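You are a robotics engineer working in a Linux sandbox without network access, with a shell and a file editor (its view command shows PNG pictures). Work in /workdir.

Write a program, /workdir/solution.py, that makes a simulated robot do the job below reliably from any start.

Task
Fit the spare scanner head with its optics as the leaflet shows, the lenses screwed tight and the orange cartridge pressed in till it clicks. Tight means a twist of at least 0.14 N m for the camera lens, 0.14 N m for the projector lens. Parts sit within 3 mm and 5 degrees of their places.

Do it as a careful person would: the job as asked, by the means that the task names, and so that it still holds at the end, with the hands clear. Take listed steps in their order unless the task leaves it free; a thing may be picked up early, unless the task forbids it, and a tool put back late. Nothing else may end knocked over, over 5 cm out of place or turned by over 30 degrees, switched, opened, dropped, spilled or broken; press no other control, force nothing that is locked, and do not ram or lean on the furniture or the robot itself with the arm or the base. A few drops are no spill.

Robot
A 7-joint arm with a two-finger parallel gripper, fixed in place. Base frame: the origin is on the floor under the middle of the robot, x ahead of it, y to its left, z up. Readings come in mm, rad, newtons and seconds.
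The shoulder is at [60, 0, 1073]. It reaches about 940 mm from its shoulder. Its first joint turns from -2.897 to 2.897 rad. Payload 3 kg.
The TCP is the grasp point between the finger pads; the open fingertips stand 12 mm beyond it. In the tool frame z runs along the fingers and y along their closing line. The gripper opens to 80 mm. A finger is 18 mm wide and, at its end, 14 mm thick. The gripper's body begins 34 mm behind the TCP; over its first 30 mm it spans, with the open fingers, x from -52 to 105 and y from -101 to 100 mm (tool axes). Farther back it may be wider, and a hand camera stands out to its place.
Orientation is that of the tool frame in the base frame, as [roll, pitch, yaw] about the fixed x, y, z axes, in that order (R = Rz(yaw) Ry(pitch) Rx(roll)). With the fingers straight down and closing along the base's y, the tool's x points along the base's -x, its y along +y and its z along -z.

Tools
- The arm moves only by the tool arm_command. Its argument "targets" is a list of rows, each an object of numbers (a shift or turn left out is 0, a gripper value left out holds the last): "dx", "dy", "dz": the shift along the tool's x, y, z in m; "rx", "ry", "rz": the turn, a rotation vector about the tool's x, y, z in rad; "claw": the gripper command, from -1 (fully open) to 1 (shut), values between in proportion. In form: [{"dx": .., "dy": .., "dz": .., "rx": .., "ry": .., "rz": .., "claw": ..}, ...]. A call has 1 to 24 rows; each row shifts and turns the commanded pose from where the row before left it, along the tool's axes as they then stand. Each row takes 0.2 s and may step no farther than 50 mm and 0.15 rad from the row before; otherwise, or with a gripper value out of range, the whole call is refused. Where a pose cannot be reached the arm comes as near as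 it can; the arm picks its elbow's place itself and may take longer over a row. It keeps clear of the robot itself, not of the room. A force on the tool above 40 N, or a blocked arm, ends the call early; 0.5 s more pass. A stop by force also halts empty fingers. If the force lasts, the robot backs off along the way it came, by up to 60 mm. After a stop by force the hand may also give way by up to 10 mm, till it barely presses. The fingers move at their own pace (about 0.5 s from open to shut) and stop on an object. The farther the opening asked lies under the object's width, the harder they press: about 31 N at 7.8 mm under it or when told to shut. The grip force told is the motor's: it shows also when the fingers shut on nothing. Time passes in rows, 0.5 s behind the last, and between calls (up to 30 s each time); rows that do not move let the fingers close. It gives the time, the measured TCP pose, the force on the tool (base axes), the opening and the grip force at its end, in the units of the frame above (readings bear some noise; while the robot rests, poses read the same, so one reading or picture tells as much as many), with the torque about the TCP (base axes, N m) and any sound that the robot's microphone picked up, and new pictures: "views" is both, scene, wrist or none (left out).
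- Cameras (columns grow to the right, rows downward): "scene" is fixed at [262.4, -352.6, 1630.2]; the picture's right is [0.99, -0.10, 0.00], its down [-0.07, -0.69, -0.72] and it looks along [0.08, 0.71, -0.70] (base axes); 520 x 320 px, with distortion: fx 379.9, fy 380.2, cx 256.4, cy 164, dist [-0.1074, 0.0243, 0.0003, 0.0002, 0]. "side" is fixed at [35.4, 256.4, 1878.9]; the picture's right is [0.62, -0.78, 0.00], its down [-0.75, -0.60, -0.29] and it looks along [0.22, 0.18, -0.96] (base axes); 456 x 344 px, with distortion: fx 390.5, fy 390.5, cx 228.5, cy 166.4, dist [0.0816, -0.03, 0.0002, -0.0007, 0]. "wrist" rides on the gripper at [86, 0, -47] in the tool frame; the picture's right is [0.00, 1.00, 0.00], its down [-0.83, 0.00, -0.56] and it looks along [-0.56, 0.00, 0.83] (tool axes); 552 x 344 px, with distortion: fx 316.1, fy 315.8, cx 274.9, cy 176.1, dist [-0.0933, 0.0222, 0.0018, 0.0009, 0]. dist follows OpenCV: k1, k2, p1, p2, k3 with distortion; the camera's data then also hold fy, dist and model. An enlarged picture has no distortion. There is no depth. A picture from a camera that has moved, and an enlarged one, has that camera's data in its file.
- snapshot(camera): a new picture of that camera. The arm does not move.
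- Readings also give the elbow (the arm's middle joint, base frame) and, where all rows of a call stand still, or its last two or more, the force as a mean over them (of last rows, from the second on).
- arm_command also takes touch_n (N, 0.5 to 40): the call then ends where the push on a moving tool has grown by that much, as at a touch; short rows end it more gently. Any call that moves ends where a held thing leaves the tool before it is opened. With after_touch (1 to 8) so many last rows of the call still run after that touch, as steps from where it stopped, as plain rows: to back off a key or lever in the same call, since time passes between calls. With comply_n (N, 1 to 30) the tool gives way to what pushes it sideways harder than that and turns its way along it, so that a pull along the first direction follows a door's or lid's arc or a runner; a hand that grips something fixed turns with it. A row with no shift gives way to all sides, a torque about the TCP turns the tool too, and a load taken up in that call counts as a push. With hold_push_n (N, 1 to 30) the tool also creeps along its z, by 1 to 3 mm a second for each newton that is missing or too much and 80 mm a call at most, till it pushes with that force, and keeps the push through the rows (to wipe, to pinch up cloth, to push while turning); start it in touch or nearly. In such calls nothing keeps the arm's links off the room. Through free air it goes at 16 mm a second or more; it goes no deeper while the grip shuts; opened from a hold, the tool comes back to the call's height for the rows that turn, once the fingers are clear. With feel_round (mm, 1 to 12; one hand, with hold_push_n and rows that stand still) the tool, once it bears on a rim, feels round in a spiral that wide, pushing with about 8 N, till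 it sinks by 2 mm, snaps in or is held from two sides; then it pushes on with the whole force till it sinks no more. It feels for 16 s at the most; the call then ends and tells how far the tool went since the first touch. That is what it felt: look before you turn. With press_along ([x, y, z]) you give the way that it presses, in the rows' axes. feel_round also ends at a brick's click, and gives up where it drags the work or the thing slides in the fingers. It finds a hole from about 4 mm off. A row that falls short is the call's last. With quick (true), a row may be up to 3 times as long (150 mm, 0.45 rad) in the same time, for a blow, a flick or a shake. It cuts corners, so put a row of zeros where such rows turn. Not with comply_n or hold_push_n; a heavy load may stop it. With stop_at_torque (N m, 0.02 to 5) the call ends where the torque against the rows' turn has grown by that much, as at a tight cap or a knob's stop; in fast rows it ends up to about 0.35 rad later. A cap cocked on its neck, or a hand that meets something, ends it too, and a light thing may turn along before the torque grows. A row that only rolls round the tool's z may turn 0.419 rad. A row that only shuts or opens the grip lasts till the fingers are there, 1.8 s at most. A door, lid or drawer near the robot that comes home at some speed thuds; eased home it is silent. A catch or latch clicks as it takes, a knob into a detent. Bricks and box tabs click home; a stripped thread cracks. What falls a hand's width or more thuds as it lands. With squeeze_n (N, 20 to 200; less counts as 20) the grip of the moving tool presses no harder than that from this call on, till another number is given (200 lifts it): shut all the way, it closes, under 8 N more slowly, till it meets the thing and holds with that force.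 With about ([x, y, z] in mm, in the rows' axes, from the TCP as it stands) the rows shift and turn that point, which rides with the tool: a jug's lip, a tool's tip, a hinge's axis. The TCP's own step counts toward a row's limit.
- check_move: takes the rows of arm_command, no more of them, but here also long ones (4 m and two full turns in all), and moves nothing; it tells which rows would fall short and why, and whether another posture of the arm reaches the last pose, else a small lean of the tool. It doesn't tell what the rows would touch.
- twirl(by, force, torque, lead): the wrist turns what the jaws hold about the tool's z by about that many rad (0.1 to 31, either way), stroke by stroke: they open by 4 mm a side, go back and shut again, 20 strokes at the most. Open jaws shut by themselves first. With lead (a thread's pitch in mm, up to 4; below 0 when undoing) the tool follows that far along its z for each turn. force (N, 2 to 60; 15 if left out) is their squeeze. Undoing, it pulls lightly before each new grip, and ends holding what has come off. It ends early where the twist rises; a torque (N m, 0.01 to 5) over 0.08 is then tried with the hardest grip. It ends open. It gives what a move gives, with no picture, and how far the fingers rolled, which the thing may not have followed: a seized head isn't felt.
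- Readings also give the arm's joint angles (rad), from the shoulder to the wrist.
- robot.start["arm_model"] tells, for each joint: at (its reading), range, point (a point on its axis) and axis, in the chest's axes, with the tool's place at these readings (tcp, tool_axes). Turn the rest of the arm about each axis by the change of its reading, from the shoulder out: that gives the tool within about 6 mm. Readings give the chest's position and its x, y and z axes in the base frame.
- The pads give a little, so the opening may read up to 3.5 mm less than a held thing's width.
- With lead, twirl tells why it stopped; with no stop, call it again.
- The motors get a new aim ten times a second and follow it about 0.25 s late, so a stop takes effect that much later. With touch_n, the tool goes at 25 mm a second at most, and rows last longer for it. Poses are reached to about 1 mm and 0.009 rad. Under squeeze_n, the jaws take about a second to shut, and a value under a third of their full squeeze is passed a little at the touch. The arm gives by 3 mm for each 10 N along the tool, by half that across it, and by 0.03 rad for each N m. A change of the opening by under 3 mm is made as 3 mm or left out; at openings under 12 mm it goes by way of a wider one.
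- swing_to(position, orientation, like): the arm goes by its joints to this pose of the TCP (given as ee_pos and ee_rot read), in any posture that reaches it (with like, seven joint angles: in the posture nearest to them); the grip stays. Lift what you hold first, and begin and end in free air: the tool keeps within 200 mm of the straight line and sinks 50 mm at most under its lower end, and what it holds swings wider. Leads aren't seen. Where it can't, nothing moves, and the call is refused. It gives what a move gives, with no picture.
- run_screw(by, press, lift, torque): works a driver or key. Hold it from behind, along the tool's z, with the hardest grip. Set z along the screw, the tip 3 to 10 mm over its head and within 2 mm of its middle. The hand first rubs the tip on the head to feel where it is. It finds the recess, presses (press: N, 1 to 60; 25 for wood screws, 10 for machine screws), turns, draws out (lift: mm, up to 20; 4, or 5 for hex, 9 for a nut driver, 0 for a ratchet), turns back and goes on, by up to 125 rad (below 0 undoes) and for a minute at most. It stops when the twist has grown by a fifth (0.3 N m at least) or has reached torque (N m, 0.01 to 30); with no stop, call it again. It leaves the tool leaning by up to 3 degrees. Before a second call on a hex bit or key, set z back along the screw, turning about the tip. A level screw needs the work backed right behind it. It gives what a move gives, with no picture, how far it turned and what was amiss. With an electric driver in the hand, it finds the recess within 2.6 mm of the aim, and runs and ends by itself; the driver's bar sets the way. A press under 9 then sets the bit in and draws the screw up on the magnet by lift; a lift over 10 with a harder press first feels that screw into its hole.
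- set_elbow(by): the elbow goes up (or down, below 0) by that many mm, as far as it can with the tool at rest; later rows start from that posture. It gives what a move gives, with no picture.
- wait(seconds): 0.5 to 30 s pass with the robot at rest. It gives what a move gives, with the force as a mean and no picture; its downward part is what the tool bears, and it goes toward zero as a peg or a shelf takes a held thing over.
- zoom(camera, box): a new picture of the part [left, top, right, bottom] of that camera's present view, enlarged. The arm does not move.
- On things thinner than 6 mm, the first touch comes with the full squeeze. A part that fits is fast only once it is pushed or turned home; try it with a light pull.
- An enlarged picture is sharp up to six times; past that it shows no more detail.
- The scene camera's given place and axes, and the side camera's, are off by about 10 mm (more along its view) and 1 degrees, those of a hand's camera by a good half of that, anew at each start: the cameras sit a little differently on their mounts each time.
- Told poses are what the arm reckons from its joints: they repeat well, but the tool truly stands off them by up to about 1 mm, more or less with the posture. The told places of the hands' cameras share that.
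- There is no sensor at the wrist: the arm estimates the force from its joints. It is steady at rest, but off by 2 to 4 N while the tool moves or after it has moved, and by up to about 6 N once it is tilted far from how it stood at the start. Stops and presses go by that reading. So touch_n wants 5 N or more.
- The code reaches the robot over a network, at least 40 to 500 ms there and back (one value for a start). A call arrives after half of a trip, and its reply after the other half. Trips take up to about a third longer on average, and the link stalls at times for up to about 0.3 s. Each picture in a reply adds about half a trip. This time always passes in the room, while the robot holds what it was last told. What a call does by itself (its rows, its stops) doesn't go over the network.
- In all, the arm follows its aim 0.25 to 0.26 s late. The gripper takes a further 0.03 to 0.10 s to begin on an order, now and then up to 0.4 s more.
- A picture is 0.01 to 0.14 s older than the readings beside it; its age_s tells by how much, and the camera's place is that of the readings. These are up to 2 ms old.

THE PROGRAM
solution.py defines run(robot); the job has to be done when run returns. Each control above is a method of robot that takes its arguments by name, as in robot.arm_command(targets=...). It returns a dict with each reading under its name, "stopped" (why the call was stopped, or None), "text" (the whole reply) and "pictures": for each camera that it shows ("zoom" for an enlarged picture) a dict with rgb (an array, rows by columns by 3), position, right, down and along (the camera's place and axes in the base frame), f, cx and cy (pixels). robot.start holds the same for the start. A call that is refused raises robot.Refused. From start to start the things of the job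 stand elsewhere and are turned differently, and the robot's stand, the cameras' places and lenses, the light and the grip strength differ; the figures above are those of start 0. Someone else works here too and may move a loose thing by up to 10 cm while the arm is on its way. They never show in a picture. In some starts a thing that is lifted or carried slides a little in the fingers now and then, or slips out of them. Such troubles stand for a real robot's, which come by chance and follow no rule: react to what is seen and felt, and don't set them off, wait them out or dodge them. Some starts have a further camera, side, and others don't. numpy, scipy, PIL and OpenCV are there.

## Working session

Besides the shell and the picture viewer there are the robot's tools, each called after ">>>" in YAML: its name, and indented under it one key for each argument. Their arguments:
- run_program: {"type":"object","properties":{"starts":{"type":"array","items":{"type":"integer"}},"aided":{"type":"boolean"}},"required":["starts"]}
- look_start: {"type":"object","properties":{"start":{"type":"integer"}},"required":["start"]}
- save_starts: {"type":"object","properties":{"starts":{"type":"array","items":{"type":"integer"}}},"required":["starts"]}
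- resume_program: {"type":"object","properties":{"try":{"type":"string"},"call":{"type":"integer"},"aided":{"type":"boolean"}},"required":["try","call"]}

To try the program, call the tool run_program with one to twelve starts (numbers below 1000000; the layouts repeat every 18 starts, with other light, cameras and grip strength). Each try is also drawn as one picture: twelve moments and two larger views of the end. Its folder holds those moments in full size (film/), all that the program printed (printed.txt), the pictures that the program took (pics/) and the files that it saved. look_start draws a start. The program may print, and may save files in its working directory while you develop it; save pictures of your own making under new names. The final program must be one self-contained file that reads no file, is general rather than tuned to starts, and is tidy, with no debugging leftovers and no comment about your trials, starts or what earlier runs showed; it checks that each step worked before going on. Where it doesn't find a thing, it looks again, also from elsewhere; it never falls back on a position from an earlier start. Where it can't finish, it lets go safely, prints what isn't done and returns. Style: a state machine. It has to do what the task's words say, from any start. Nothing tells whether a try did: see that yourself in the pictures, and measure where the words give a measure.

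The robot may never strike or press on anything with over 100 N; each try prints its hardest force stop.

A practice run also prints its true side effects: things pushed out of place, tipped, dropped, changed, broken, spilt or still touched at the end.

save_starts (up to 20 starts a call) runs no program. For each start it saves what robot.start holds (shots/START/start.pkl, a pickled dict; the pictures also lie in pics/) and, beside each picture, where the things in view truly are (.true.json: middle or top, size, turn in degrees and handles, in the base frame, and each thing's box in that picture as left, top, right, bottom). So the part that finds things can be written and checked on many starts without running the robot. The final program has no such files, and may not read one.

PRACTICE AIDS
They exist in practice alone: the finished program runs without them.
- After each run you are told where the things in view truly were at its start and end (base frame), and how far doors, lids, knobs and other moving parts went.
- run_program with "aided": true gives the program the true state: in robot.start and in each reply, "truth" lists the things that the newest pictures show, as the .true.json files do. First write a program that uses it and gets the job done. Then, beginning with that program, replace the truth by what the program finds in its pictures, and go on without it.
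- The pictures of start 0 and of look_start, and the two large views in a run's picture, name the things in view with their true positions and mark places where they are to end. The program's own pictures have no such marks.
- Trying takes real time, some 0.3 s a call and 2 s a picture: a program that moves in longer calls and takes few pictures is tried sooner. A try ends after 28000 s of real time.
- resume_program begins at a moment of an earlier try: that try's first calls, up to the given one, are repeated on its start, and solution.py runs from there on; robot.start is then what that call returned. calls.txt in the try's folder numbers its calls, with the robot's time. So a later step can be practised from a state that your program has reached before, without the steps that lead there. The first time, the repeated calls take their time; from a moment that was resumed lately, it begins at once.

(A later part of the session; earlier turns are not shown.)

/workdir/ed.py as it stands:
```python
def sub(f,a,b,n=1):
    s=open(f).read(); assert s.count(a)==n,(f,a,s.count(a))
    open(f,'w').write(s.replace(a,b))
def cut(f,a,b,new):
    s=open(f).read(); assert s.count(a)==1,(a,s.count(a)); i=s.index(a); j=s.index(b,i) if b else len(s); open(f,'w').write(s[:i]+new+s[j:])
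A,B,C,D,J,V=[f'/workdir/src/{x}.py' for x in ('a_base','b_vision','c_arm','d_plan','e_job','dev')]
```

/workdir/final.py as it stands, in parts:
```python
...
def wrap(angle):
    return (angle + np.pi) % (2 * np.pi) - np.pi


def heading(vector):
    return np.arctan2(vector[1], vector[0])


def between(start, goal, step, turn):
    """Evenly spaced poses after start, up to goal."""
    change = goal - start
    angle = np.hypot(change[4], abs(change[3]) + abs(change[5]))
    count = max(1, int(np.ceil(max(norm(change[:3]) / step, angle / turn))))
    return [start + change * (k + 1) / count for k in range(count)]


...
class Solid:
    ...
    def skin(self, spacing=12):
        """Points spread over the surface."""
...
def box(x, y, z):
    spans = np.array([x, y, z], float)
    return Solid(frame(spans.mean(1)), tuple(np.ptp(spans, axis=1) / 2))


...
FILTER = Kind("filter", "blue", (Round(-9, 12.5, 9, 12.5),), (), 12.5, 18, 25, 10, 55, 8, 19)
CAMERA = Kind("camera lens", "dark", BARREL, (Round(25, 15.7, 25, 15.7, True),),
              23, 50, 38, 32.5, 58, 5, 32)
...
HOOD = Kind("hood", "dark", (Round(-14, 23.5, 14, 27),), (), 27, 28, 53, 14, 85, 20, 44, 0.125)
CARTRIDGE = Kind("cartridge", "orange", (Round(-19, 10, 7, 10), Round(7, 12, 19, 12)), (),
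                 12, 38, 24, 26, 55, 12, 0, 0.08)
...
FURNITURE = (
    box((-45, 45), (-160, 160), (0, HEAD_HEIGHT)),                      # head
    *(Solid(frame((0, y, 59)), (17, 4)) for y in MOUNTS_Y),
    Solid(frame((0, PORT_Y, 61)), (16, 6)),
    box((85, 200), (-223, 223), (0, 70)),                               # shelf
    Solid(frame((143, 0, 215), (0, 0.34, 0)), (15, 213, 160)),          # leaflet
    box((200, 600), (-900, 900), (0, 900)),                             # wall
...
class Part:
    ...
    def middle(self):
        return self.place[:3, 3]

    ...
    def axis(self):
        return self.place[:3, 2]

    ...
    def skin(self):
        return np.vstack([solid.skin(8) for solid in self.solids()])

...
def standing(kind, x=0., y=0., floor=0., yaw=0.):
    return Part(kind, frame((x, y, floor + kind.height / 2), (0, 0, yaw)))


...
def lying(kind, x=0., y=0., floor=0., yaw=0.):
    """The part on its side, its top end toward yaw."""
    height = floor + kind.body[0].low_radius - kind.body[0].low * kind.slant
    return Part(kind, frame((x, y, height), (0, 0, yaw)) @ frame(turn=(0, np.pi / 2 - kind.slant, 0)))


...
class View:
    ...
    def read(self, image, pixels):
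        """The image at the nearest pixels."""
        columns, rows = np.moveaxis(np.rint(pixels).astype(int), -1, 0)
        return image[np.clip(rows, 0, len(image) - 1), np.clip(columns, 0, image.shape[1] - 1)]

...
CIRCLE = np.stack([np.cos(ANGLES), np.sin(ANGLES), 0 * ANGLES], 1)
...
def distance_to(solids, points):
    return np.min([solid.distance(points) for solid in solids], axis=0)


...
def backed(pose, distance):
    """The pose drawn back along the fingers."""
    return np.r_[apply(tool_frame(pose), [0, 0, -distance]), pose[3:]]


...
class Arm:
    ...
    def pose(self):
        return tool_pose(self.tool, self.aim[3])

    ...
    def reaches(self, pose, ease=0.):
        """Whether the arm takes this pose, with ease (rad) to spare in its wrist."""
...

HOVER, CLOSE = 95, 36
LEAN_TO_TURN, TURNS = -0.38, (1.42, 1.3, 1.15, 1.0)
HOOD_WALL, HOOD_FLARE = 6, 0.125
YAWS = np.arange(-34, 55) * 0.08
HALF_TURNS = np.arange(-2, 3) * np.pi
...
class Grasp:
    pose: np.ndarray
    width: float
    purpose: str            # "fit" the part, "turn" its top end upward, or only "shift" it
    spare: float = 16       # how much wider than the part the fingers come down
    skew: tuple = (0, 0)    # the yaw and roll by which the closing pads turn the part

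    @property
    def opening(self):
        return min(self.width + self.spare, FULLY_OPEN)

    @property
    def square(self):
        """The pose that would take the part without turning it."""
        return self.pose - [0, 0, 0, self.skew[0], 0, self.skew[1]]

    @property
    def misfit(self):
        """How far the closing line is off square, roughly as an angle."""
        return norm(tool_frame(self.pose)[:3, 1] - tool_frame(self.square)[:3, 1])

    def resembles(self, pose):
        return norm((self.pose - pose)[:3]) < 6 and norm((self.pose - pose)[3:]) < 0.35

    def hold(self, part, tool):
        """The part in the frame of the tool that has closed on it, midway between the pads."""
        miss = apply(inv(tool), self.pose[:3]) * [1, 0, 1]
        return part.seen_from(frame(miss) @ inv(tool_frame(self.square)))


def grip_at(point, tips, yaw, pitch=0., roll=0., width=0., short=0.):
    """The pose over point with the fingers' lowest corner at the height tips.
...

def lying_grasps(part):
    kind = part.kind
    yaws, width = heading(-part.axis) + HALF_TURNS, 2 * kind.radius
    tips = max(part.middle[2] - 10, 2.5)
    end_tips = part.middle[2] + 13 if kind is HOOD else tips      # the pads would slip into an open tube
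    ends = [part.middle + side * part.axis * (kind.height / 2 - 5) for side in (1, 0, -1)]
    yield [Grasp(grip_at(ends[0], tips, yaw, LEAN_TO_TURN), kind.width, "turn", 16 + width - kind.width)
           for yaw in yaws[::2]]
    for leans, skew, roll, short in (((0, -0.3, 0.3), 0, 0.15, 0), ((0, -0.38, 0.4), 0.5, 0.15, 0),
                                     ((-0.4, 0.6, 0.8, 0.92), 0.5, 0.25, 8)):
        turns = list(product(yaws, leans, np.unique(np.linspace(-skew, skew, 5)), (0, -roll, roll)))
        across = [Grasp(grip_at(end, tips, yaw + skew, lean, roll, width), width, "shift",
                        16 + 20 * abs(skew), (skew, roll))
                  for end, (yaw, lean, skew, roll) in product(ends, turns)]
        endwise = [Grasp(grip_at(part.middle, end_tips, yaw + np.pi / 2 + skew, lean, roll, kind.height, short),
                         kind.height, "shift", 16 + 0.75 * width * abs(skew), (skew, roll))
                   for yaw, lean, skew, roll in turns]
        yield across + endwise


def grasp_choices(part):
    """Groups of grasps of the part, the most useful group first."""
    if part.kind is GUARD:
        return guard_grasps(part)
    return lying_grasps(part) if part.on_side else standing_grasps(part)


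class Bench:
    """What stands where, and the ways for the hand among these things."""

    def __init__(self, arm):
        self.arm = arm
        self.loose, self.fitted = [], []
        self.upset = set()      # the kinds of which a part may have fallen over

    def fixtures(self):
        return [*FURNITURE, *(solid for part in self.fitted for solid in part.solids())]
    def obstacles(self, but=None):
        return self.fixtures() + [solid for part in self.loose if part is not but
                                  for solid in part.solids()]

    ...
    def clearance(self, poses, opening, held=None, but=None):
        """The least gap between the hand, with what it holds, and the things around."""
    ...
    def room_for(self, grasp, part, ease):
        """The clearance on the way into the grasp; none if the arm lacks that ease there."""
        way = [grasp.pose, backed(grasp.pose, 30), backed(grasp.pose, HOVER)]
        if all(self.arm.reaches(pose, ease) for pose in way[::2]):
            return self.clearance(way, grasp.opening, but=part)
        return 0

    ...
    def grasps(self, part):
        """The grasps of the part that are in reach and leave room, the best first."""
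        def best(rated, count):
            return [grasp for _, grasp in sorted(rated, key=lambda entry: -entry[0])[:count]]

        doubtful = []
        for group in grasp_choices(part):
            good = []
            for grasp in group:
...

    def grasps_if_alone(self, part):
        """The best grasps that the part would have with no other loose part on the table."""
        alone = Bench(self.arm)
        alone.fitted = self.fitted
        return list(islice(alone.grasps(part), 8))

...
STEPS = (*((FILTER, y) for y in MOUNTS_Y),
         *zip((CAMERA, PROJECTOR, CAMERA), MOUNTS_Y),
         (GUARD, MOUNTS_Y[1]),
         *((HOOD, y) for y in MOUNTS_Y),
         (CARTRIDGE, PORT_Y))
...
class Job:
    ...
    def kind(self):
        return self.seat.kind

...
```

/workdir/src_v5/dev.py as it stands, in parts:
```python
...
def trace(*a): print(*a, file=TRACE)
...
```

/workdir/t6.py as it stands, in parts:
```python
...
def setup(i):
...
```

View /workdir/v/a.png

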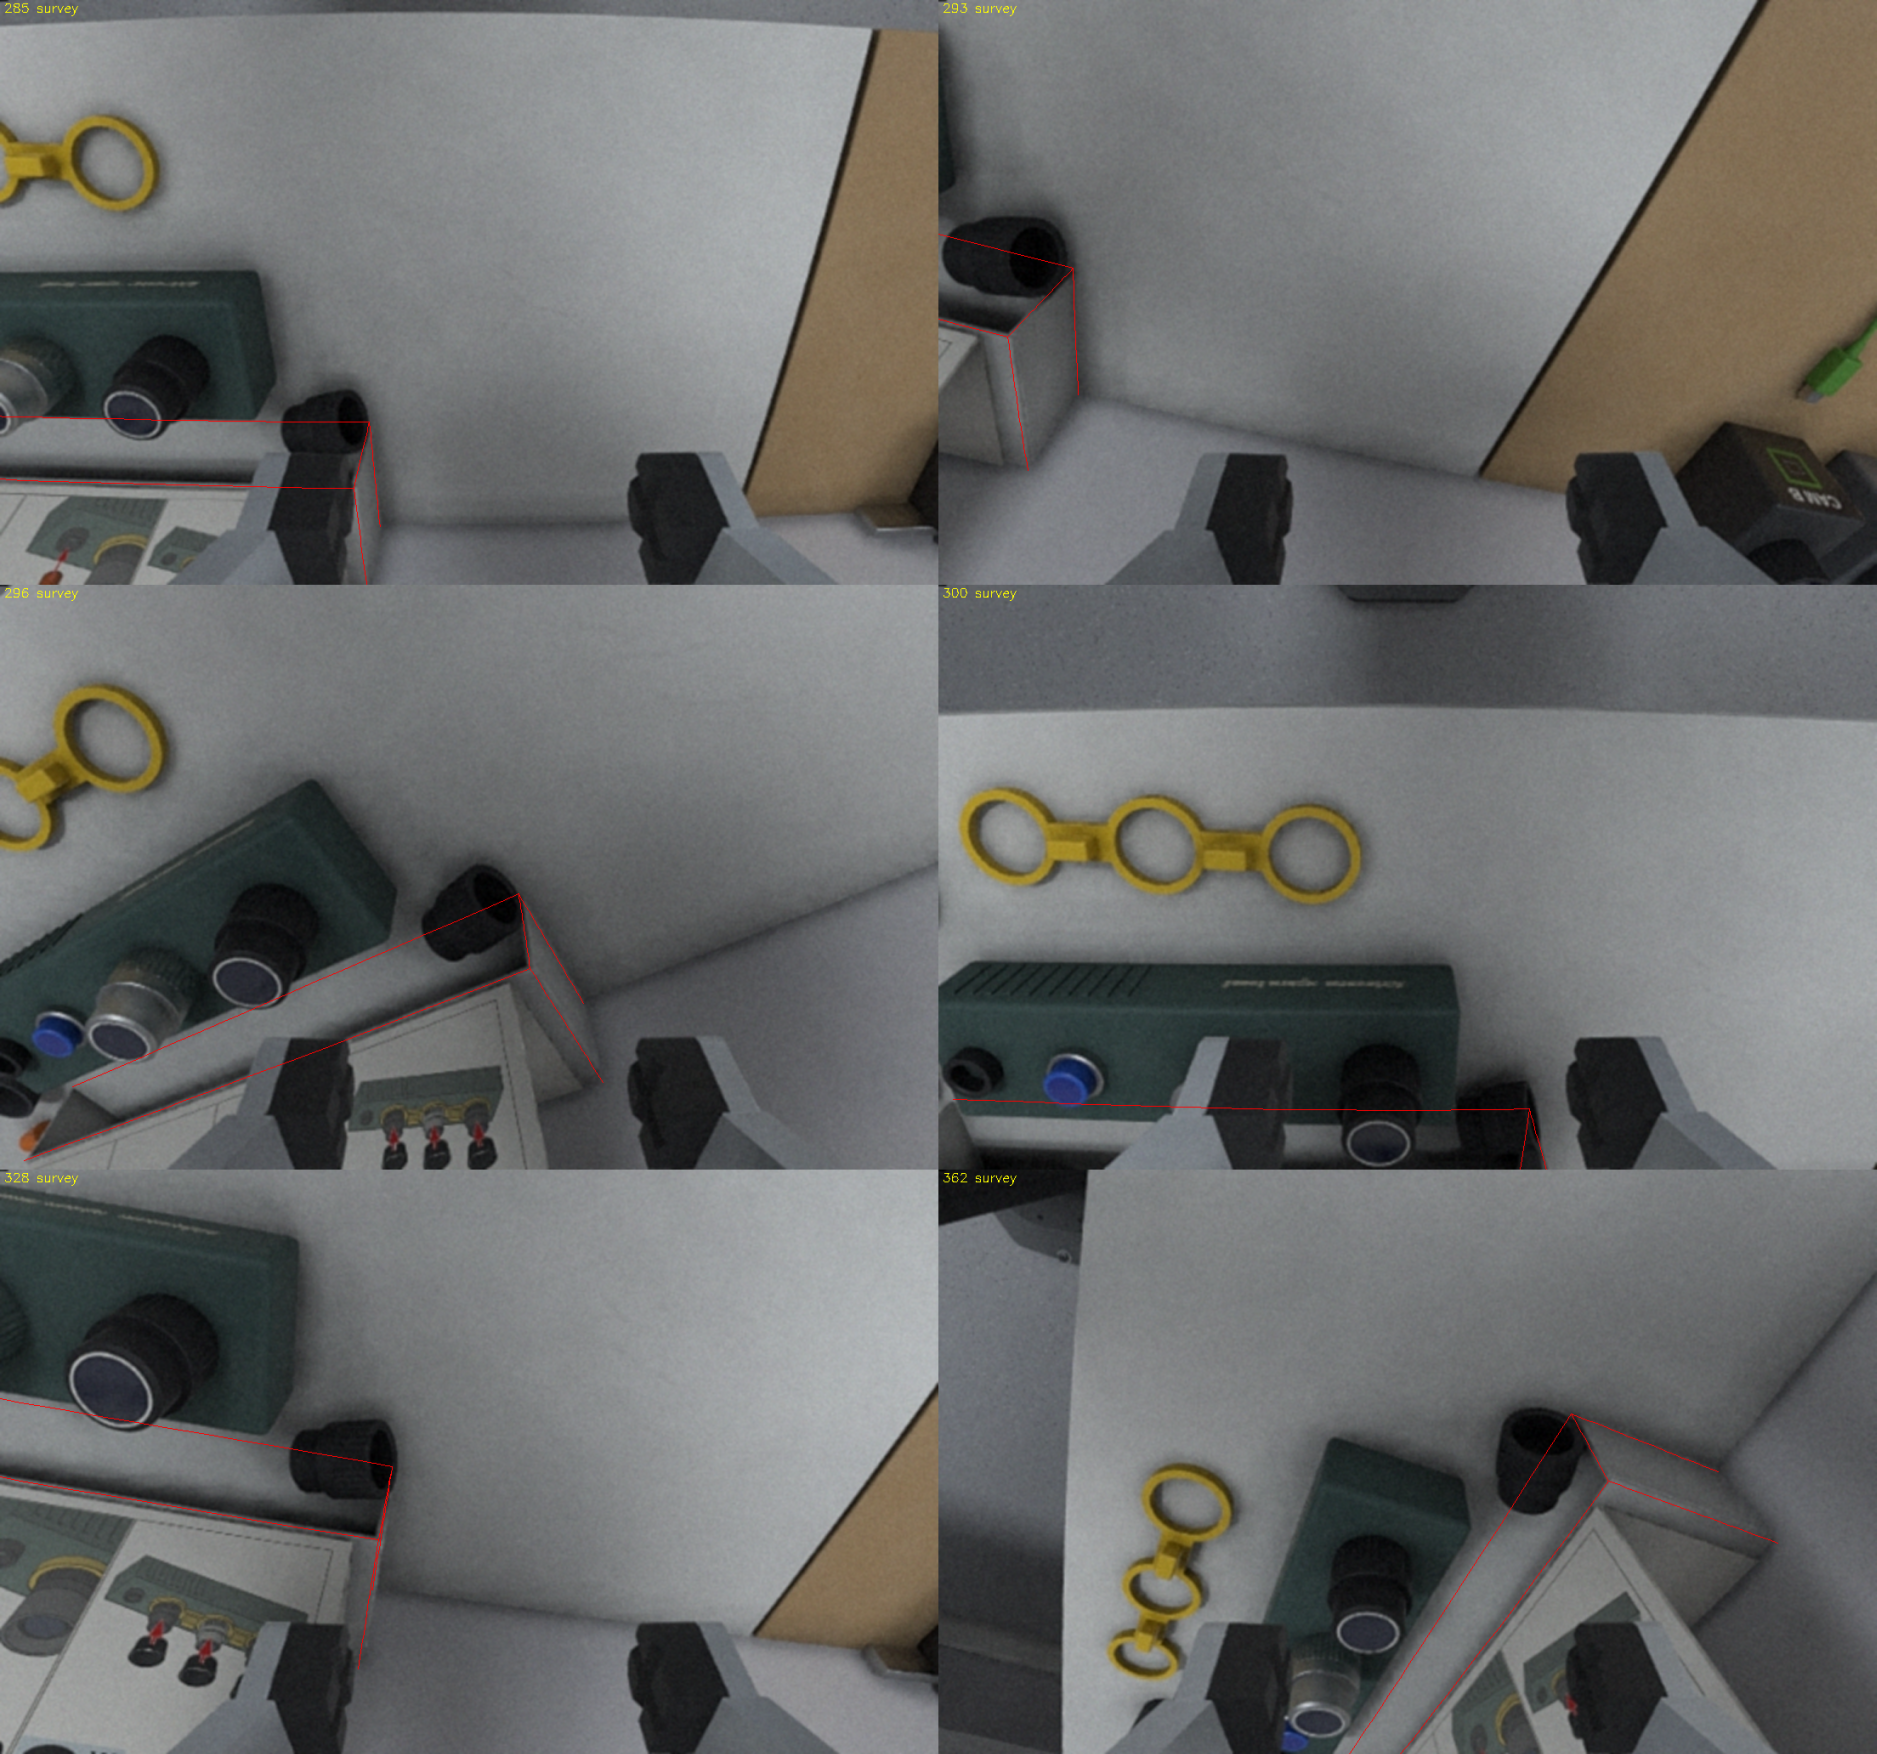

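```bash
cd /workdir && cp -r src src_v6 && python3 - <<'E'
from ed import *
sub(A,"""    box((85, 200), (-223, 223), (0, 70)),                               # shelf
""","""    box((85, 200), (-223, 223), (60, 70)),                              # shelf
    *(box((85, 200), (y - 4, y + 4), (0, 70)) for y in (-219, 219)),
""")
E
cat t6.py t8.py; for r in runs/028_* runs/030_*; do echo "--- $r"; grep -B1 -A0 "left the tool" $r/trace.txt | cut -c1-130; done
```

```text
src=open('/workdir/plan_test.py').read()
exec(src[:src.index('for i in map')])
def setup(i):
    st=pickle.load(open(f'shots/{i}/start.pkl','rb')); T=truth(i); h=[t for t in T if 'head' in t['name']]
    m,a=(h[0]['centre'][:2],np.radians(h[0]['yaw']+90)) if h else (HEAD[i],np.pi/4)
    arm=Arm(FakeRobot(st)); arm.shift_bench(frame((*m,740),(0,0,a))); b=Bench(arm); parts=[]
    for t in T:
        if t['name'] in NAME:
            k=NAME[t['name']]; c=apply(inv(arm.bench),t['centre']); y=np.radians(t['yaw'])-a
            parts.append(lying(k,c[0],c[1],yaw=y+np.pi) if k is CARTRIDGE else standing(k,c[0],c[1],yaw=y-np.pi/2))
    return arm,b,parts
if __name__=='__main__':
  rng=np.random.default_rng(0)
  for i,xy in [((16,(103,-245)),(11,(134,262))),((17,(154,297)),(6,(124,-264)))][int(sys.argv[1])]:
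    arm,b,parts=setup(i); part=min(parts,key=lambda p:norm(p.middle[:2]-xy)); k=part.kind; res=[]
    print(i,k.name,part.middle,part.axis,'shoulder',arm.shoulder)
    for _ in range(25000):
        yaw=rng.uniform(-2.9,4); p=rng.uniform(-.45,1.05); r=rng.choice([0,rng.uniform(-.3,.3)]); short=rng.choice([0,4,8]); sp=rng.choice([8,16]); info=''
        back=np.array([np.cos(yaw),np.sin(yaw),0])*np.sign(p)*short
        if k is CARTRIDGE:
            sk=wrap(2*(yaw-heading(part.axis)))/2; 
            if abs(sk)<.55: w=24; e=rng.choice([-14,0,14]); pt=part.middle+part.axis*e; sp+=20*abs(sk); info=f'sk{sk:.2f} e{e}'
            elif abs(sk)>1.25: w=38; pt=part.middle; info=f'len {sk:.2f}'; sp+=20*(1.57-abs(sk))
            else: continue
            pose=grip_at(pt+back,3,yaw,p,r,w)
        elif k is HOOD:
            side=rng.choice([-1,1]); r=side*rng.uniform(0,.6); w=3.5; pose=grip_at(part.middle+side*25*np.array([-np.sin(yaw),np.cos(yaw),0]),8,yaw,p,r)
        else:
            w=k.width; tips=k.tips if not r else k.tips-6; pose=grip_at(part.middle+back,tips,yaw,p,r,w); 
        g=Grasp(pose,w,'shift',sp); way=[g.pose,g.backed(30),g.backed(95)]
        c=b.clearance(way,g.opening)
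        if c>0 and arm.reaches(way[0],-.6) and arm.reaches(way[2],-.6): res.append((c,f'room {c:.1f} {pose[3:]} short {short} spare {sp:.0f} {info} easy {arm.reaches(way[0])}'))
    res.sort(reverse=True); print(len(res),*[r[1] for r in res[:7]],sep='\n  ')
exec(open('/workdir/t6.py').read().split("if __name__")[0])
i=int(sys.argv[1]); xy=np.array(list(map(float,sys.argv[2:4])))
arm,b,parts=setup(i); part=min(parts,key=lambda p:norm(p.middle[:2]-xy)); print(part.kind.name,part.middle)
out=[]
for gi,group in enumerate(grasp_choices(part)):
    for g in group:
        r=b.room_for(g,part,-0.6)
        if r>-1 and r!=0:
            lim=[]
            for k,s in enumerate(FURNITURE):
                for dd in (0,30,HOVER):
                    pts=apply(tool_frame(backed(g.pose,dd)),hand(g.opening)); d=s.distance(pts); lim.append((round(d.min(),1),k,dd,hand(g.opening)[d.argmin()].round().tolist()))
            out.append((r,gi,g.pose.round(2).tolist(),g.spare,b.room_for(g,part,0)>0,min(lim)))
for o in sorted(out,reverse=True)[:12]: print(round(o[0],1),*o[1:])
--- runs/028_start109
--- runs/028_start110
--- runs/028_start111
--- runs/028_start113
  #88 t135 n3 [-110.0 289.7 100.9 | -0.965 -0.003 0.002] F[0.9, 1.6, 0.6] Tz-0.12 w23.9 q7 1.31   
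  #89 t137 n8 [-110.0 118.8 100.8 | -0.501 0.003 -0.006] F[-0.5, 1.2, 1.2] Tz-0.03 w0.0 q7 0.58  row 4: the held thing left the to
   !! Setback('the arm was stopped: stopped in row 4: the held thing left the tool; the commanded pose is now the measured one')
--
  #211 t318 n1 [3.7 218.1 44.2 | -0.562 0.000 -0.001] F[-0.8, -0.4, 2.2] Tz0.05 w37.6 q7 0.78   
  #212 t320 n12 [4.0 217.9 86.6 | -0.562 -0.003 -0.002] F[0.1, 0.5, -0.6] Tz-0.15 w0.0 q7 0.78 {'touch_n': 8} row 12: the held thi
--
  #600 t1037 n7 [-136.9 -219.2 69.7 | 1.401 -0.024 -0.002] F[0.2, 0.4, 0.3] Tz0.02 w22.8 q7 -2.10   
  #601 t1039 n7 [-141.7 -212.5 69.4 | 0.614 0.332 0.006] F[0.0, 0.7, 0.3] Tz-0.13 w0.0 q7 -1.10  row 7: the held thing left the to
   !! Setback('the arm was stopped: stopped in row 7: the held thing left the tool; the commanded pose is now the measured one')
--- runs/028_start114
--- runs/028_start118
--- runs/028_start119
--- runs/028_start121
--- runs/028_start122
  #108 check every row is in reach
  #109 t189 n2 [-59.8 239.6 89.2 | 0.001 0.006 0.004] F[-1.0, -0.3, -0.8] Tz0.06 w0.0 q7 0.48  row 2: the held thing left the tool
   !! Setback('the arm was stopped: stopped in row 2: the held thing left the tool; the commanded pose is now the measured one')
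--- runs/028_start123
--- runs/028_start124
  #492 t792 n1 [-82.5 -318.5 69.9 | 2.469 -0.379 0.002] F[-1.0, -1.6, -1.6] Tz-0.2 w22.9 q7 -3.11   
  #493 t794 n7 [-87.0 -314.9 70.0 | 2.094 -0.207 0.002] F[-0.9, 0.2, -1.7] Tz-0.06 w0.0 q7 -2.84  row 4: the held thing left the t
   !! Setback('the arm was stopped: stopped in row 4: the held thing left the tool; the commanded pose is now the measured one')
--- runs/028_start125
  #67 t115 n1 [-21.8 260.0 100.2 | -0.559 0.002 0.002] F[0.2, -0.3, 0.1] Tz0.09 w24.2 q7 1.07   
  #68 t116 n2 [-110.7 260.6 101.2 | -0.559 -0.004 -0.006] F[0.3, 0.7, -0.4] Tz0.19 w0.0 q7 1.17  row 2: the held thing left the to
   !! Setback('the arm was stopped: stopped in row 2: the held thing left the tool; the commanded pose is now the measured one')
--
  #338 t592 n1 [0.7 320.0 44.5 | -0.006 0.002 -0.004] F[0.2, 1.3, -0.1] Tz0.14 w37.4 q7 0.32   
  #339 t594 n12 [1.7 320.2 78.8 | 0.001 0.000 -0.004] F[0.4, 0.8, -1.1] Tz0.27 w0.0 q7 0.32 {'touch_n': 8} row 10: the held thing 
--- runs/030_start126
--- runs/030_start129
--- runs/030_start132
--- runs/030_start133
--- runs/030_start134
  #193 t316 n1 [11.1 216.6 44.6 | -0.643 0.002 0.002] F[-0.1, 0.7, -0.1] Tz0.19 w37.4 q7 0.98   
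  #194 t319 n12 [11.7 216.7 80.0 | -0.643 0.000 0.001] F[-1.5, -0.5, 0.4] Tz0.12 w0.0 q7 0.98 {'touch_n': 8} row 10: the held thin
--- runs/030_start137
  #298 t474 n1 [-90.4 197.6 44.3 | -0.001 0.000 -0.004] F[0.4, 0.5, 0.1] Tz0.17 w36.9 q7 0.57   
  #299 t477 n12 [-90.2 198.7 90.6 | -0.001 0.004 0.004] F[-0.2, 0.3, -1.2] Tz-0.05 w0.0 q7 0.56 {'touch_n': 8} row 12: the held th
--- runs/030_start140
--- runs/030_start141
  #269 t402 n1 [2.7 226.8 44.2 | 0.477 -0.003 0.000] F[-1.0, 2.7, 2.4] Tz0.13 w37.2 q7 -0.34   
  #270 t404 n12 [2.9 227.2 85.0 | 0.477 0.003 0.004] F[1.2, 1.5, 1.8] Tz-0.25 w0.0 q7 -0.32 {'touch_n': 8} row 11: the held thing 
--- runs/030_start142
  #458 t684 n1 [96.3 -276.7 56.9 | -1.803 0.918 -0.250] F[-0.6, -1.9, -0.7] Tz0.2 w24.5 q7 0.61   
  #459 t686 n6 [-90.3 -320.3 57.9 | -1.276 0.920 -0.005] F[0.0, -3.7, -1.1] Tz0.29 w0.0 q7 0.18  row 6: the held thing left the to
   !! Setback('the arm was stopped: stopped in row 6: the held thing left the tool; the commanded pose is now the measured one')
--- runs/030_start143
  #289 t528 n2 [0.9 320.9 135.3 | -0.003 0.000 0.002] F[-1.1, 0.0, -0.6] Tz0.01 w37.2 q7 0.67   
  #290 t530 n3 [-95.0 321.2 135.7 | -0.003 -0.002 0.002] F[2.1, -0.6, 1.0] Tz0.04 w0.0 q7 0.78  row 3: the held thing left the too
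   !! Setback('the arm was stopped: stopped in row 3: the held thing left the tool; the commanded pose is now the measured one')
--
  #359 t691 n2 [-140.8 333.5 136.0 | 0.000 0.005 0.001] F[1.5, 2.2, -0.3] Tz0.09 w37.2 q7 0.67   
  #360 t693 n5 [-130.9 200.1 135.2 | 0.400 -0.005 -0.006] F[1.1, -0.3, 0.6] Tz0.25 w0.0 q7 0.10  row 4: the held thing left the to
   !! Setback('the arm was stopped: stopped in row 4: the held thing left the tool; the commanded pose is now the measured one')
--- runs/030_start159
--- runs/030_start160
```

```bash
cd /workdir && cat t7.py; cat > u3.py <<'E'
exec(open('/workdir/t6.py').read().split("if __name__")[0])
arm,b,parts=setup(141%18)
b.fitted=[standing(k,0,y,k.seat) for k,y in STEPS[:5]]
part=lying(CAMERA,70.5,194,yaw=heading([.34,-.92]))
t=time.time()
for g in islice(b.grasps(part),12): print(g.pose,g.width,g.purpose,g.spare,g.skew,round(b.room_for(g,part,-.6),1))
print(time.time()-t)
E
python3 u3.py
```

```text
exec(open('/workdir/t6.py').read().split("if __name__")[0])
allp=[]
for i in range(18):
    arm,b,parts=setup(i); allp+=[(p.kind.name[:4],*p.middle[:2].round().astype(int).tolist()) for p in parts]
    if len(sys.argv)==1: print(i,arm.shoulder.round())
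if len(sys.argv)==1:
    for k in ('filt','came','proj','hood','cart'):
        P=np.array([p[1:] for p in allp if p[0]==k]); print(k,P.min(0),P.max(0),sorted(map(tuple,P[P[:,0]>80].tolist())))
else:
    arm,b,parts=setup(int(sys.argv[1])); print('layout',sys.argv[1],arm.shoulder.round())
    for kind,sg in ((FILTER,1),(CAMERA,1),(HOOD,-1),(CARTRIDGE,-1)):
        print(kind.name,'  y=',*[f'{y:4d}' for y in range(240,481,20)])
        for x in range(160,59,-20):
            row=[]
            for y in range(240,481,20):
                n=0;tot=0
                for part in ([standing(kind,x,sg*y)] if kind is not CARTRIDGE else [lying(kind,x,sg*y,yaw=a) for a in (0,0.8,1.6,2.4)]):
                    if distance_to(FURNITURE,part.skin()).min()<5: continue
                    tot+=1; n+= any(b.room_for(g,part,-0.6)>1 for group in grasp_choices(part) for g in group)
                row.append('   -' if not tot else '   .' if n==tot else f' {tot-n}/{tot}')
            print(f'{"":{len(kind.name)}}{x:5d}',*row,flush=True)
2.87760853767395
```

```bash
cd /workdir && nproc && cat > u4.py <<'E'
exec(open('/workdir/t6.py').read().split("if __name__")[0])
lay=int(sys.argv[1]); kind=dict(f=FILTER,l=CAMERA,h=HOOD,c=CARTRIDGE)[sys.argv[2]]
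arm,b,parts=setup(lay); n={FILTER:2,CAMERA:5,HOOD:9,CARTRIDGE:10}[kind]
b.fitted=[standing(k,0,y,k.seat) for k,y in STEPS[:n]]
rng=np.random.default_rng(1); bad=[]; good=0; t=time.time()
# roll from a random free place till something is met
while good+len(bad)<int(sys.argv[3]):
    p=np.array([rng.uniform(-150,60),rng.uniform(-340,340)]); a=rng.uniform(-np.pi,np.pi); d=np.array([-np.sin(a),np.cos(a)])
    part=lying(kind,*p,yaw=a)
    if distance_to(FURNITURE,part.skin()).min()<5: continue
    far=rng.exponential(70); s=0
    while s<far and distance_to(FURNITURE,part.skin()).min()>2: s+=2; part=lying(kind,*(p+s*d),yaw=a)
    if part.middle[0]<-195: continue
    ok=any(b.room_for(g,part,-0.6)>1 for group in grasp_choices(part) for g in group)
    if ok: good+=1
    else: bad.append((*part.middle[:2].round().astype(int).tolist(),round(a,2)))
print(lay,kind.name,'good',good,'bad',len(bad),sorted(bad),round(time.time()-t))
E
for k in f l h c; do OMP_NUM_THREADS=1 python3 u4.py 15 $k 80 & done; wait
```

```text
2
15 camera lens good 79 bad 1 [(58, -186, -0.11)] 19
15 hood good 79 bad 1 [(58, -188, -0.11)] 22
15 filter good 75 bad 5 [(-61, 111, -0.75), (-58, 37, -2.99), (8, 176, 2.61), (58, -184, -0.11), (82, 195, -2.02)] 36
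15 cartridge good 75 bad 5 [(-61, 24, -1.91), (10, 180, 2.61), (58, -184, -0.11), (66, 202, -2.02), (168, -277, -1.52)] 48
```

```bash
cd /workdir && python3 - <<'E'
from ed import *
sub(D,"""HOVER, CLOSE = 95, 36
""","""HOVER, CLOSE, NUDGE = 95, 36, 50
""")
sub(D,"""    purpose: str            # "fit" the part, "turn" its top end upward, or only "shift" it
""","""    purpose: str            # "fit" the part, "turn" its top end upward, "shift" it or "nudge" it
""")
sub(D,"""    skew: tuple = (0, 0)    # the yaw and roll by which the closing pads turn the part
""","""    skew: tuple = (0, 0)    # the yaw and roll by which the closing pads turn the part
    stroke: tuple = ()      # the way that nudging fingers go from the pose
""")
sub(D,'''        def best(rated, count):
            return [grasp for _, grasp in sorted(rated, key=lambda entry: -entry[0])[:count]]

''','')
sub(D,'''class Bench:
''','''def best(rated, count):
    return [grasp for _, grasp in sorted(rated, key=lambda entry: -entry[0])[:count]]


class Bench:
''')
sub(D,'''    def grasps_if_alone(self, part):
''','''    def nudges(self, part):
        """Strokes of the shut fingers that push the part toward open table, the best first."""
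        def gap(shift):
            return distance_to(self.obstacles(part), part.skin() + shift).min()

        rated = []
        for way in CIRCLE:
            freedom = min(gap(NUDGE * way), gap(NUDGE * way + [0, 0, 40]), 30)
            if freedom < gap(0) + 5 or gap(NUDGE * way / 3) < gap(0) - 3:
                continue
            behind = part.middle - way * (18 + ((part.middle - part.skin()) @ way).max())
            for yaw, lean in product(YAWS[1::3], (-0.38, -0.2, 0, 0.3, 0.6)):
                nudge = Grasp(grip_at(behind, max(part.middle[2] - 8, 3), yaw, lean), 0, "nudge", 0,
                              stroke=(*((6 + NUDGE) * way), 0, 0, 0))
                room = self.room_for(nudge, None, 0)
                if room > 1:
                    poses = between(nudge.pose, nudge.pose + nudge.stroke, 15, 1)
                    room = min(room, self.clearance([*poses, backed(poses[-1], 50)], 0, but=part))
                if room > 1:
                    rated.append((freedom + 3 * min(room, 6) - abs(yaw), nudge))
        return best(rated, 30)

    def grasps_if_alone(self, part):
''')
E
cat > u3.py <<'E'
exec(open('/workdir/t6.py').read().split("if __name__")[0])
arm,b,parts=setup(141%18)
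for kind,n,cases in ((CAMERA,5,[(70.5,194,heading([.34,-.92])),(58,-186,-.11)]),(HOOD,9,[(58,-188,-.11)]),(FILTER,2,[(-61, 111, -0.75), (-58, 37, -2.99), (8, 176, 2.61), (58, -184, -0.11), (82, 195, -2.02)]),(CARTRIDGE,10,[(-61, 24, -1.91), (10, 180, 2.61), (58, -184, -0.11), (66, 202, -2.02), (168, -277, -1.52)])):
    b.fitted=[standing(k,0,y,k.seat) for k,y in STEPS[:n]]
    for x,y,a in cases:
        part=lying(kind,x,y,yaw=a); t=time.time(); N=b.nudges(part)
        print(kind.name,x,y,round(a,2),len(N),*([N[0].pose,np.array(N[0].stroke[:2]),round(b.room_for(N[0],None,0),1)] if N else []),round(time.time()-t,1))
E
python3 u3.py
```

```text
camera lens 70.5 194 -1.22 0 2.6
camera lens 58 -186 -0.11 0 2.4
hood 58 -188 -0.11 0 3.1
filter -61 111 -0.75 0 3.6
filter -58 37 -2.99 0 4.0
filter 8 176 2.61 0 4.3
filter 58 -184 -0.11 0 2.1
filter 82 195 -2.02 0 1.1
cartridge -61 24 -1.91 0 7.2
cartridge 10 180 2.61 0 6.0
cartridge 58 -184 -0.11 0 2.6
cartridge 66 202 -2.02 0 4.2
cartridge 168 -277 -1.52 0 1.6
```

```bash
cd /workdir && cat > u5.py <<'E'
exec(open('/workdir/t6.py').read().split("if __name__")[0])
arm,b,parts=setup(141%18); rng=np.random.default_rng(0)
C=[(k,n,c) for k,n,cases in ((CAMERA,5,[(70.5,194,heading([.34,-.92])),(58,-186,-.11)]),(HOOD,9,[(58,-188,-.11)]),(FILTER,2,[(-61, 111, -0.75), (-58, 37, -2.99), (8, 176, 2.61), (58, -184, -0.11), (82, 195, -2.02)]),(CARTRIDGE,10,[(-61, 24, -1.91), (10, 180, 2.61), (58, -184, -0.11), (66, 202, -2.02), (168, -277, -1.52)])) for c in cases]
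for kind,n,(x,y,a) in C[int(sys.argv[1])::2]:
    b.fitted=[standing(k,0,y,k.seat) for k,y in STEPS[:n]]
    part=lying(kind,x,y,yaw=a); res=[]
    for _ in range(12000):
        yaw=rng.uniform(-2.9,4); p=rng.uniform(-.55,1.0); r=rng.choice([0,rng.uniform(-.4,.4)]); off=rng.uniform(-1,1)
        sk=wrap(2*(yaw-a))/2
        if rng.random()<.5:
            if abs(sk)>.85: continue
            w=2*kind.radius; tips=max(part.middle[2]-rng.choice([10,5]),2.5); pt=part.middle+part.axis*off*(kind.height/2-2); sp=8+20*abs(sk); info=f'across sk{sk:.2f} off{off:.1f}'
        else:
            sk=wrap(2*(yaw-a+np.pi/2))/2
            if abs(sk)>.85: continue
            w=kind.height; tips=part.middle[2]+rng.choice([-.7,0,.4])*kind.radius; pt=part.middle+np.cross(part.axis,[0,0,1])*off*8; sp=8+1.5*kind.radius*abs(sk); info=f'end sk{sk:.2f} off{off:.1f}'
        g=Grasp(grip_at(pt,tips,yaw,p,r,w),w,'shift',sp)
        c=b.room_for(g,part,-0.6)
        if c>0: res.append((c,f'room {c:.1f} {g.pose[3:]} tips {tips:.0f} {info} easy {arm.reaches(g.pose)}'))
    res.sort(reverse=True); print(kind.name,x,y,round(a,2),len(res),*[r[1] for r in res[:4]],sep='\n  ' if 0 else ' | ')
E
for k in 0 1; do OMP_NUM_THREADS=1 python3 u5.py $k | sed 's/| room/\n     room/g' > p$k.txt & done; wait; cat p0.txt p1.txt
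```

```text
camera lens | 70.5 | 194 | -1.22 | 0
hood | 58 | -188 | -0.11 | 0
filter | -58 | 37 | -2.99 | 22 
     room 7.1 [ 0.01 -0.21  0.  ] tips 8 across sk-0.14 off0.9 easy True 
     room 6.5 [ 3.19  0.29 -0.1 ] tips 8 across sk-0.10 off0.9 easy True 
     room 4.6 [-0.01 -0.34  0.  ] tips 8 across sk-0.16 off0.6 easy True 
     room 4.6 [-0.04 -0.39  0.04] tips 2 across sk-0.19 off0.9 easy False
filter | 58 | -184 | -0.11 | 1 
     room 1.1 [-1.87  0.96 -0.18] tips 18 end sk-0.19 off0.7 easy True
cartridge | -61 | 24 | -1.91 | 9 
     room 5.2 [-0.03 -0.27  0.  ] tips 12 end sk0.30 off1.0 easy True 
     room 4.3 [-0.14 -0.43  0.  ] tips 3 end sk0.20 off0.9 easy False 
     room 3.5 [-0.07 -0.3  -0.3 ] tips 16 end sk0.27 off0.9 easy False 
     room 1.9 [ 0.21 -0.42  0.18] tips 12 end sk0.55 off0.6 easy False
cartridge | 58 | -184 | -0.11 | 0
cartridge | 168 | -277 | -1.52 | 0
camera lens | 58 | -186 | -0.11 | 0
filter | -61 | 111 | -0.75 | 99 
     room 7.5 [ 0.03 -0.21  0.  ] tips 8 across sk0.78 off-1.0 easy True 
     room 7.5 [ 0.02 -0.35  0.1 ] tips 12 end sk-0.80 off0.8 easy False 
     room 7.5 [ 0.07 -0.22  0.  ] tips 12 end sk-0.75 off1.0 easy True 
     room 7.2 [-0.01 -0.51  0.  ] tips 18 end sk-0.83 off0.9 easy False
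filter | 8 | 176 | 2.61 | 0
filter | 82 | 195 | -2.02 | 0
cartridge | 10 | 180 | 2.61 | 10 
     room 2.1 [1.78 0.9  0.05] tips 2 across sk-0.83 off0.7 easy True 
     room 2.0 [ 2.    0.9  -0.18] tips 2 across sk-0.61 off0.8 easy True 
     room 1.7 [1.92 0.8  0.  ] tips 7 across sk-0.69 off1.0 easy True 
     room 1.7 [1.88 0.85 0.  ] tips 7 across sk-0.73 off0.9 easy True
cartridge | 66 | 202 | -2.02 | 2 
     room 2.2 [ 0.24 -0.35  0.37] tips 16 end sk0.69 off0.5 easy False 
     room 1.3 [ 0.29 -0.33  0.37] tips 12 end sk0.74 off0.6 easy False
```

```bash
cd /workdir && python3 - <<'E'
from ed import *
sub(D,'''            for yaw, lean in product(YAWS[1::3], (-0.38, -0.2, 0, 0.3, 0.6)):
                nudge = Grasp(grip_at(behind, max(part.middle[2] - 8, 3), yaw, lean), 0, "nudge", 0,
                              stroke=(*((6 + NUDGE) * way), 0, 0, 0))
''','''            for yaw, lean, side in product(YAWS[1::3], (-0.38, -0.2, 0, 0.3), (-8, 0, 8)):
                start = grip_at(behind + side * np.cross(way, [0, 0, 1]), part.middle[2] + 3, yaw, lean)
                nudge = Grasp(start, 0, "nudge", 0, stroke=(*((6 + NUDGE) * way), 0, 0, 0))
''')
sub(D,"""3 * min(room, 6) - abs(yaw), nudge""","""3 * min(room, 6) - abs(yaw) - abs(side) / 2, nudge""")
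E
python3 u3.py
```

```text
camera lens 70.5 194 -1.22 0 7.8
camera lens 58 -186 -0.11 0 6.9
hood 58 -188 -0.11 0 8.7
filter -61 111 -0.75 20 [-63.77  77.36  29.05   0.    -0.2    0.  ] [-8.76 55.31] 7.6 11.1
filter -58 37 -2.99 7 [-61.12   5.58  29.05   0.    -0.2    0.  ] [-8.76 55.31] 4.9 11.4
filter 8 176 2.61 0 11.6
filter 58 -184 -0.11 0 5.6
filter 82 195 -2.02 0 3.3
cartridge -61 24 -1.91 1 [-62.59 -17.12  29.    -0.24  -0.38   0.  ] [-8.76 55.31] 1.8 20.1
cartridge 10 180 2.61 0 15.3
cartridge 58 -184 -0.11 0 6.6
cartridge 66 202 -2.02 0 11.1
cartridge 168 -277 -1.52 0 4.1
```

```bash
cd /workdir && cat > u6.py <<'E'
exec(open('/workdir/t6.py').read().split("if __name__")[0])
arm,b,parts=setup(141%18); rng=np.random.default_rng(0)
C=[(k,n,c) for k,n,cases in ((CAMERA,5,[(70.5,194,heading([.34,-.92])),(58,-186,-.11)]),(HOOD,9,[(58,-188,-.11)]),(FILTER,2,[(8, 176, 2.61), (58, -184, -0.11), (82, 195, -2.02)]),(CARTRIDGE,10,[(10, 180, 2.61), (58, -184, -0.11), (66, 202, -2.02), (168, -277, -1.52)])) for c in cases]
for kind,n,(x,y,a) in C[int(sys.argv[1])::2]:
    b.fitted=[standing(k,0,y,k.seat) for k,y in STEPS[:n]]
    part=lying(kind,x,y,yaw=a); res=[]; skin=part.skin()
    gap=lambda s: distance_to(b.obstacles(),skin+s).min()
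    ways=[w for w in CIRCLE if min(gap(50*w),gap(50*w+[0,0,40]))>gap(0)+4 and gap(17*w)>gap(0)-5]
    b.loose=[part]
    for _ in range(15000*bool(ways)):
        w=ways[rng.integers(len(ways))]
        yaw=rng.uniform(-2.9,4); p=rng.uniform(-.45,.9); r=rng.uniform(-.6,.6); side=rng.uniform(-.8,.8)*kind.radius; up=rng.uniform(-.5,.5); back=rng.uniform(10,24)
        pt=part.middle-w*(back+((part.middle-skin)@w).max())+side*np.cross(w,[0,0,1])
        g=Grasp(grip_at(pt,part.middle[2]+up*kind.radius,yaw,p,r),0,'shift',0)
        c=b.room_for(g,None,-0.6)
        if c>0:
            c=min(c,b.clearance(between(g.pose,g.pose+np.r_[50*w,0,0,0],15,1),0,but=part))
            if c>0: res.append((c,f'room {c:.1f} {g.pose[3:]} way {w[:2]} up {up:.2f} side {side:.0f} back {back:.0f} easy {arm.reaches(g.pose)}'))
    b.loose=[]
    res.sort(reverse=True); print(kind.name,x,y,round(a,2),len(ways),len(res),*[r[1] for r in res[:4]],sep=' | ')
E
for k in 0 1; do OMP_NUM_THREADS=1 python3 u6.py $k | sed 's/| room/\n     room/g' > p$k.txt & done; wait; cat p0.txt p1.txt
```

```text
camera lens | 70.5 | 194 | -1.22 | 10 | 0
hood | 58 | -188 | -0.11 | 9 | 0
filter | 58 | -184 | -0.11 | 10 | 0
cartridge | 10 | 180 | 2.61 | 18 | 0
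cartridge | 66 | 202 | -2.02 | 13 | 0
camera lens | 58 | -186 | -0.11 | 9 | 0
filter | 8 | 176 | 2.61 | 20 | 5 
     room 3.2 [-0.24 -0.29  0.37] way [1. 0.] up 0.22 side -7 back 20 easy True 
     room 2.3 [-0.05 -0.37  0.41] way [1. 0.] up -0.14 side -4 back 20 easy False 
     room 2.2 [-0.49 -0.27  0.15] way [1. 0.] up -0.16 side -5 back 23 easy False 
     room 1.9 [-0.35 -0.36  0.38] way [1. 0.] up 0.17 side -6 back 11 easy True
filter | 82 | 195 | -2.02 | 5 | 0
cartridge | 58 | -184 | -0.11 | 8 | 0
cartridge | 168 | -277 | -1.52 | 11 | 0
```

```bash
cd /workdir && cp src_v6/*.py src/ && python3 - <<'E'
from ed import *
cut(D,"def lying_grasps(part):","def grasp_choices",'''def lying_grasps(part):
    kind = part.kind
    yaws, width = heading(-part.axis) + HALF_TURNS, 2 * kind.radius
    ends = [part.middle + side * part.axis * (kind.height / 2 - 5) for side in (1, 0, -1)]

    def around(leans, skews, rolls, depth=10, short=(0, 0)):
        """Grasps across the part and by its two faces, with the fingertips this far under its axis."""
        tips = max(part.middle[2] - depth, 2.5)
        end_tips = part.middle[2] + 13 if kind is HOOD else tips    # the pads would slip into an open tube
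        turns = list(product(yaws, leans, skews, rolls))
        across = [Grasp(grip_at(end, tips, yaw + skew, lean, roll, width, short[0]),
                        width, "shift", 16 + 20 * abs(skew), (skew, roll))
                  for end, (yaw, lean, skew, roll) in product(ends, turns)]
        endwise = [Grasp(grip_at(part.middle, end_tips, yaw + np.pi / 2 + skew, lean, roll, kind.height, short[1]),
                         kind.height, "shift", 16 + 0.75 * width * abs(skew), (skew, roll))
                   for yaw, lean, skew, roll in turns]
        return across + endwise

    yield [Grasp(grip_at(ends[0], max(part.middle[2] - 10, 2.5), yaw, LEAN_TO_TURN),
                 kind.width, "turn", 16 + width - kind.width) for yaw in yaws[::2]]
    yield around((0, -0.3, 0.3), (0,), (0, -0.15, 0.15))
    yield around((0, -0.38, 0.4), np.linspace(-0.5, 0.5, 5), (0, -0.15, 0.15))
    yield around((-0.4, 0.6, 0.8, 0.92), np.linspace(-0.5, 0.5, 5), (0, -0.25, 0.25), short=(0, 8))
    yield around((-0.22, -0.36, 0.9), np.linspace(-0.8, 0.8, 17), (0,), 4, (4, 8))


''')
E
sed -i 's/^    ok=any.*/    gs=[gi for gi,group in enumerate(grasp_choices(part)) if 0]; ok=next((gi+1 for gi,group in enumerate(grasp_choices(part)) if any(b.room_for(g,part,-0.6)>1 for g in group)),0); cnt[ok]+=1/; s/^rng=np/cnt=np.zeros(7,int); rng=np/; s/^print(lay,kind.name,/print(lay,kind.name,cnt,/' u4.py
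for k in f c; do OMP_NUM_THREADS=1 python3 u4.py 15 $k 300 & done; wait;for k in l h; do OMP_NUM_THREADS=1 python3 u4.py 15 $k 300 & done; wait
```

```text
15 filter [ 11 114 137  16  18   4   0] good 289 bad 11 [(3, -175, -0.19), (8, 176, 2.61), (10, -175, -1.14), (24, 173, -1.67), (57, -168, -0.61), (57, 44, 3.14), (58, -184, -0.11), (68, -198, -2.12), (68, 202, -2.02), (69, 182, -1.93), (163, 292, -1.7)] 91
15 cartridge [  9 119 140  15  14   3   0] good 291 bad 9 [(3, -175, -0.19), (44, 197, -3.01), (57, 172, 3.14), (58, -184, -0.11), (65, -196, -2.12), (66, 202, -2.02), (69, 182, -1.93), (163, 292, -1.7), (168, -277, -1.52)] 109
15 camera lens [  5 141 136  14   3   1   0] good 295 bad 5 [(44, 197, -3.01), (54, 188, -1.93), (58, -190, -0.11), (58, 180, 3.14), (163, 292, -1.7)] 47
15 hood [  4 140 135  16   5   0   0] good 296 bad 4 [(54, 188, -1.93), (58, -188, -0.11), (58, 188, 3.14), (163, 292, -1.7)] 54
```

```bash
cd /workdir && cat > u7.py <<'E'
import re,glob,collections
cnt=collections.Counter(); zs=collections.defaultdict(list)
for f in sorted(glob.glob('runs/028_*/trace.txt')+glob.glob('runs/030_*/trace.txt')):
    st=None; segs=[]
    for l in open(f):
        m=re.match(r'== (\w+) step (\d+)',l)
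        if m: st=(m[1],int(m[2])); segs.append((st,[])); continue
        m=re.match(r'  #\d+ t\d+ n\d+ \[(\S+) (\S+) (\S+) \|',l)
        if m and segs: segs[-1][1].append(tuple(map(float,m.groups())))
    for (name,step),P in segs:
        if name in('bring','set_down') and P:
            x=min(p[0] for p in P); cnt[(name,'FFFLLLGHHHC'[step],int(round(x/30)*30))]+=1; zs[name,'FFFLLLGHHHC'[step]].append(max(p[2] for p in P))
for k in sorted(cnt): print(k,cnt[k],end='; ')
import numpy as np
for k in zs: print(k,np.percentile(zs[k],[0,50,90,100]))
E
python3 u7.py; sed -n '/== bring step 0/,/== insert/p' runs/028_start125/trace.txt | cut -c1-100 | head -30
```

```text
('bring', 'C', -150) 13; ('bring', 'C', -120) 5; ('bring', 'C', -90) 2; ('bring', 'C', -60) 2; ('bring', 'F', -180) 3; ('bring', 'F', -150) 9; ('bring', 'F', -120) 25; ('bring', 'F', -90) 8; ('bring', 'F', -60) 6; ('bring', 'F', -30) 11; ('bring', 'F', 0) 12; ('bring', 'G', -150) 15; ('bring', 'G', -120) 8; ('bring', 'H', -150) 4; ('bring', 'H', -120) 9; ('bring', 'H', -90) 10; ('bring', 'H', -60) 9; ('bring', 'H', -30) 8; ('bring', 'H', 0) 29; ('bring', 'L', -180) 1; ('bring', 'L', -150) 10; ('bring', 'L', -120) 51; ('bring', 'L', -90) 6; ('bring', 'L', -60) 3; ('bring', 'L', -30) 1; ('bring', 'L', 0) 2; ('set_down', 'C', -240) 2; ('set_down', 'C', -210) 1; ('set_down', 'C', -180) 2; ('set_down', 'C', -150) 15; ('set_down', 'C', -120) 7; ('set_down', 'C', -90) 11; ('set_down', 'C', -60) 2; ('set_down', 'C', -30) 1; ('set_down', 'C', 0) 3; ('set_down', 'F', -240) 1; ('set_down', 'F', -150) 4; ('set_down', 'F', -120) 2; ('set_down', 'F', -90) 1; ('set_down', 'F', -60) 3; ('set_down', 'F', 0) 13; ('set_down', 'G', -150) 9; ('set_down', 'G', -120) 3; ('set_down', 'H', -60) 2; ('set_down', 'H', -30) 3; ('set_down',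 'H', 0) 11; ('set_down', 'L', -180) 1; ('set_down', 'L', -150) 3; ('set_down', 'L', -90) 4; ('set_down', 'L', -60) 1; ('set_down', 'L', -30) 1; ('set_down', 'L', 0) 5; ('bring', 'F') [100.4  101.8  113.77 114.5 ]
('set_down', 'F') [ 66.7   73.7   97.97 101.3 ]
('bring', 'L') [122.1  130.25 136.27 136.8 ]
('set_down', 'G') [76.   76.65 77.07 77.6 ]
('bring', 'G') [150.  151.  162.9 163.4]
('bring', 'H') [145.6 147.9 159.5 159.8]
('set_down', 'H') [71.6  73.15 79.   82.6 ]
('set_down', 'C') [ 57.9   82.05  84.17 119.2 ]
('bring', 'C') [120.8 122.  133.3 133.7]
('set_down', 'L') [ 74.5   96.9  104.56 127.2 ]
== bring step 0 cpu 11
  #46 check every row is in reach
  #47 t84 n1 [-138.7 225.5 100.8 | -0.000 0.001 -0.002] F[1.0, 0.4, -0.6] Tz0.06 w23.8 q7 0.61   
  #48 t86 n4 [0.4 114.6 101.0 | 0.001 0.003 -0.002] F[-0.3, 1.9, -0.3] Tz0.12 w23.8 q7 0.28   
   goal [ -0.3 115.   77.2   0.    0.    0. ]
== insert step 0 cpu 11
```

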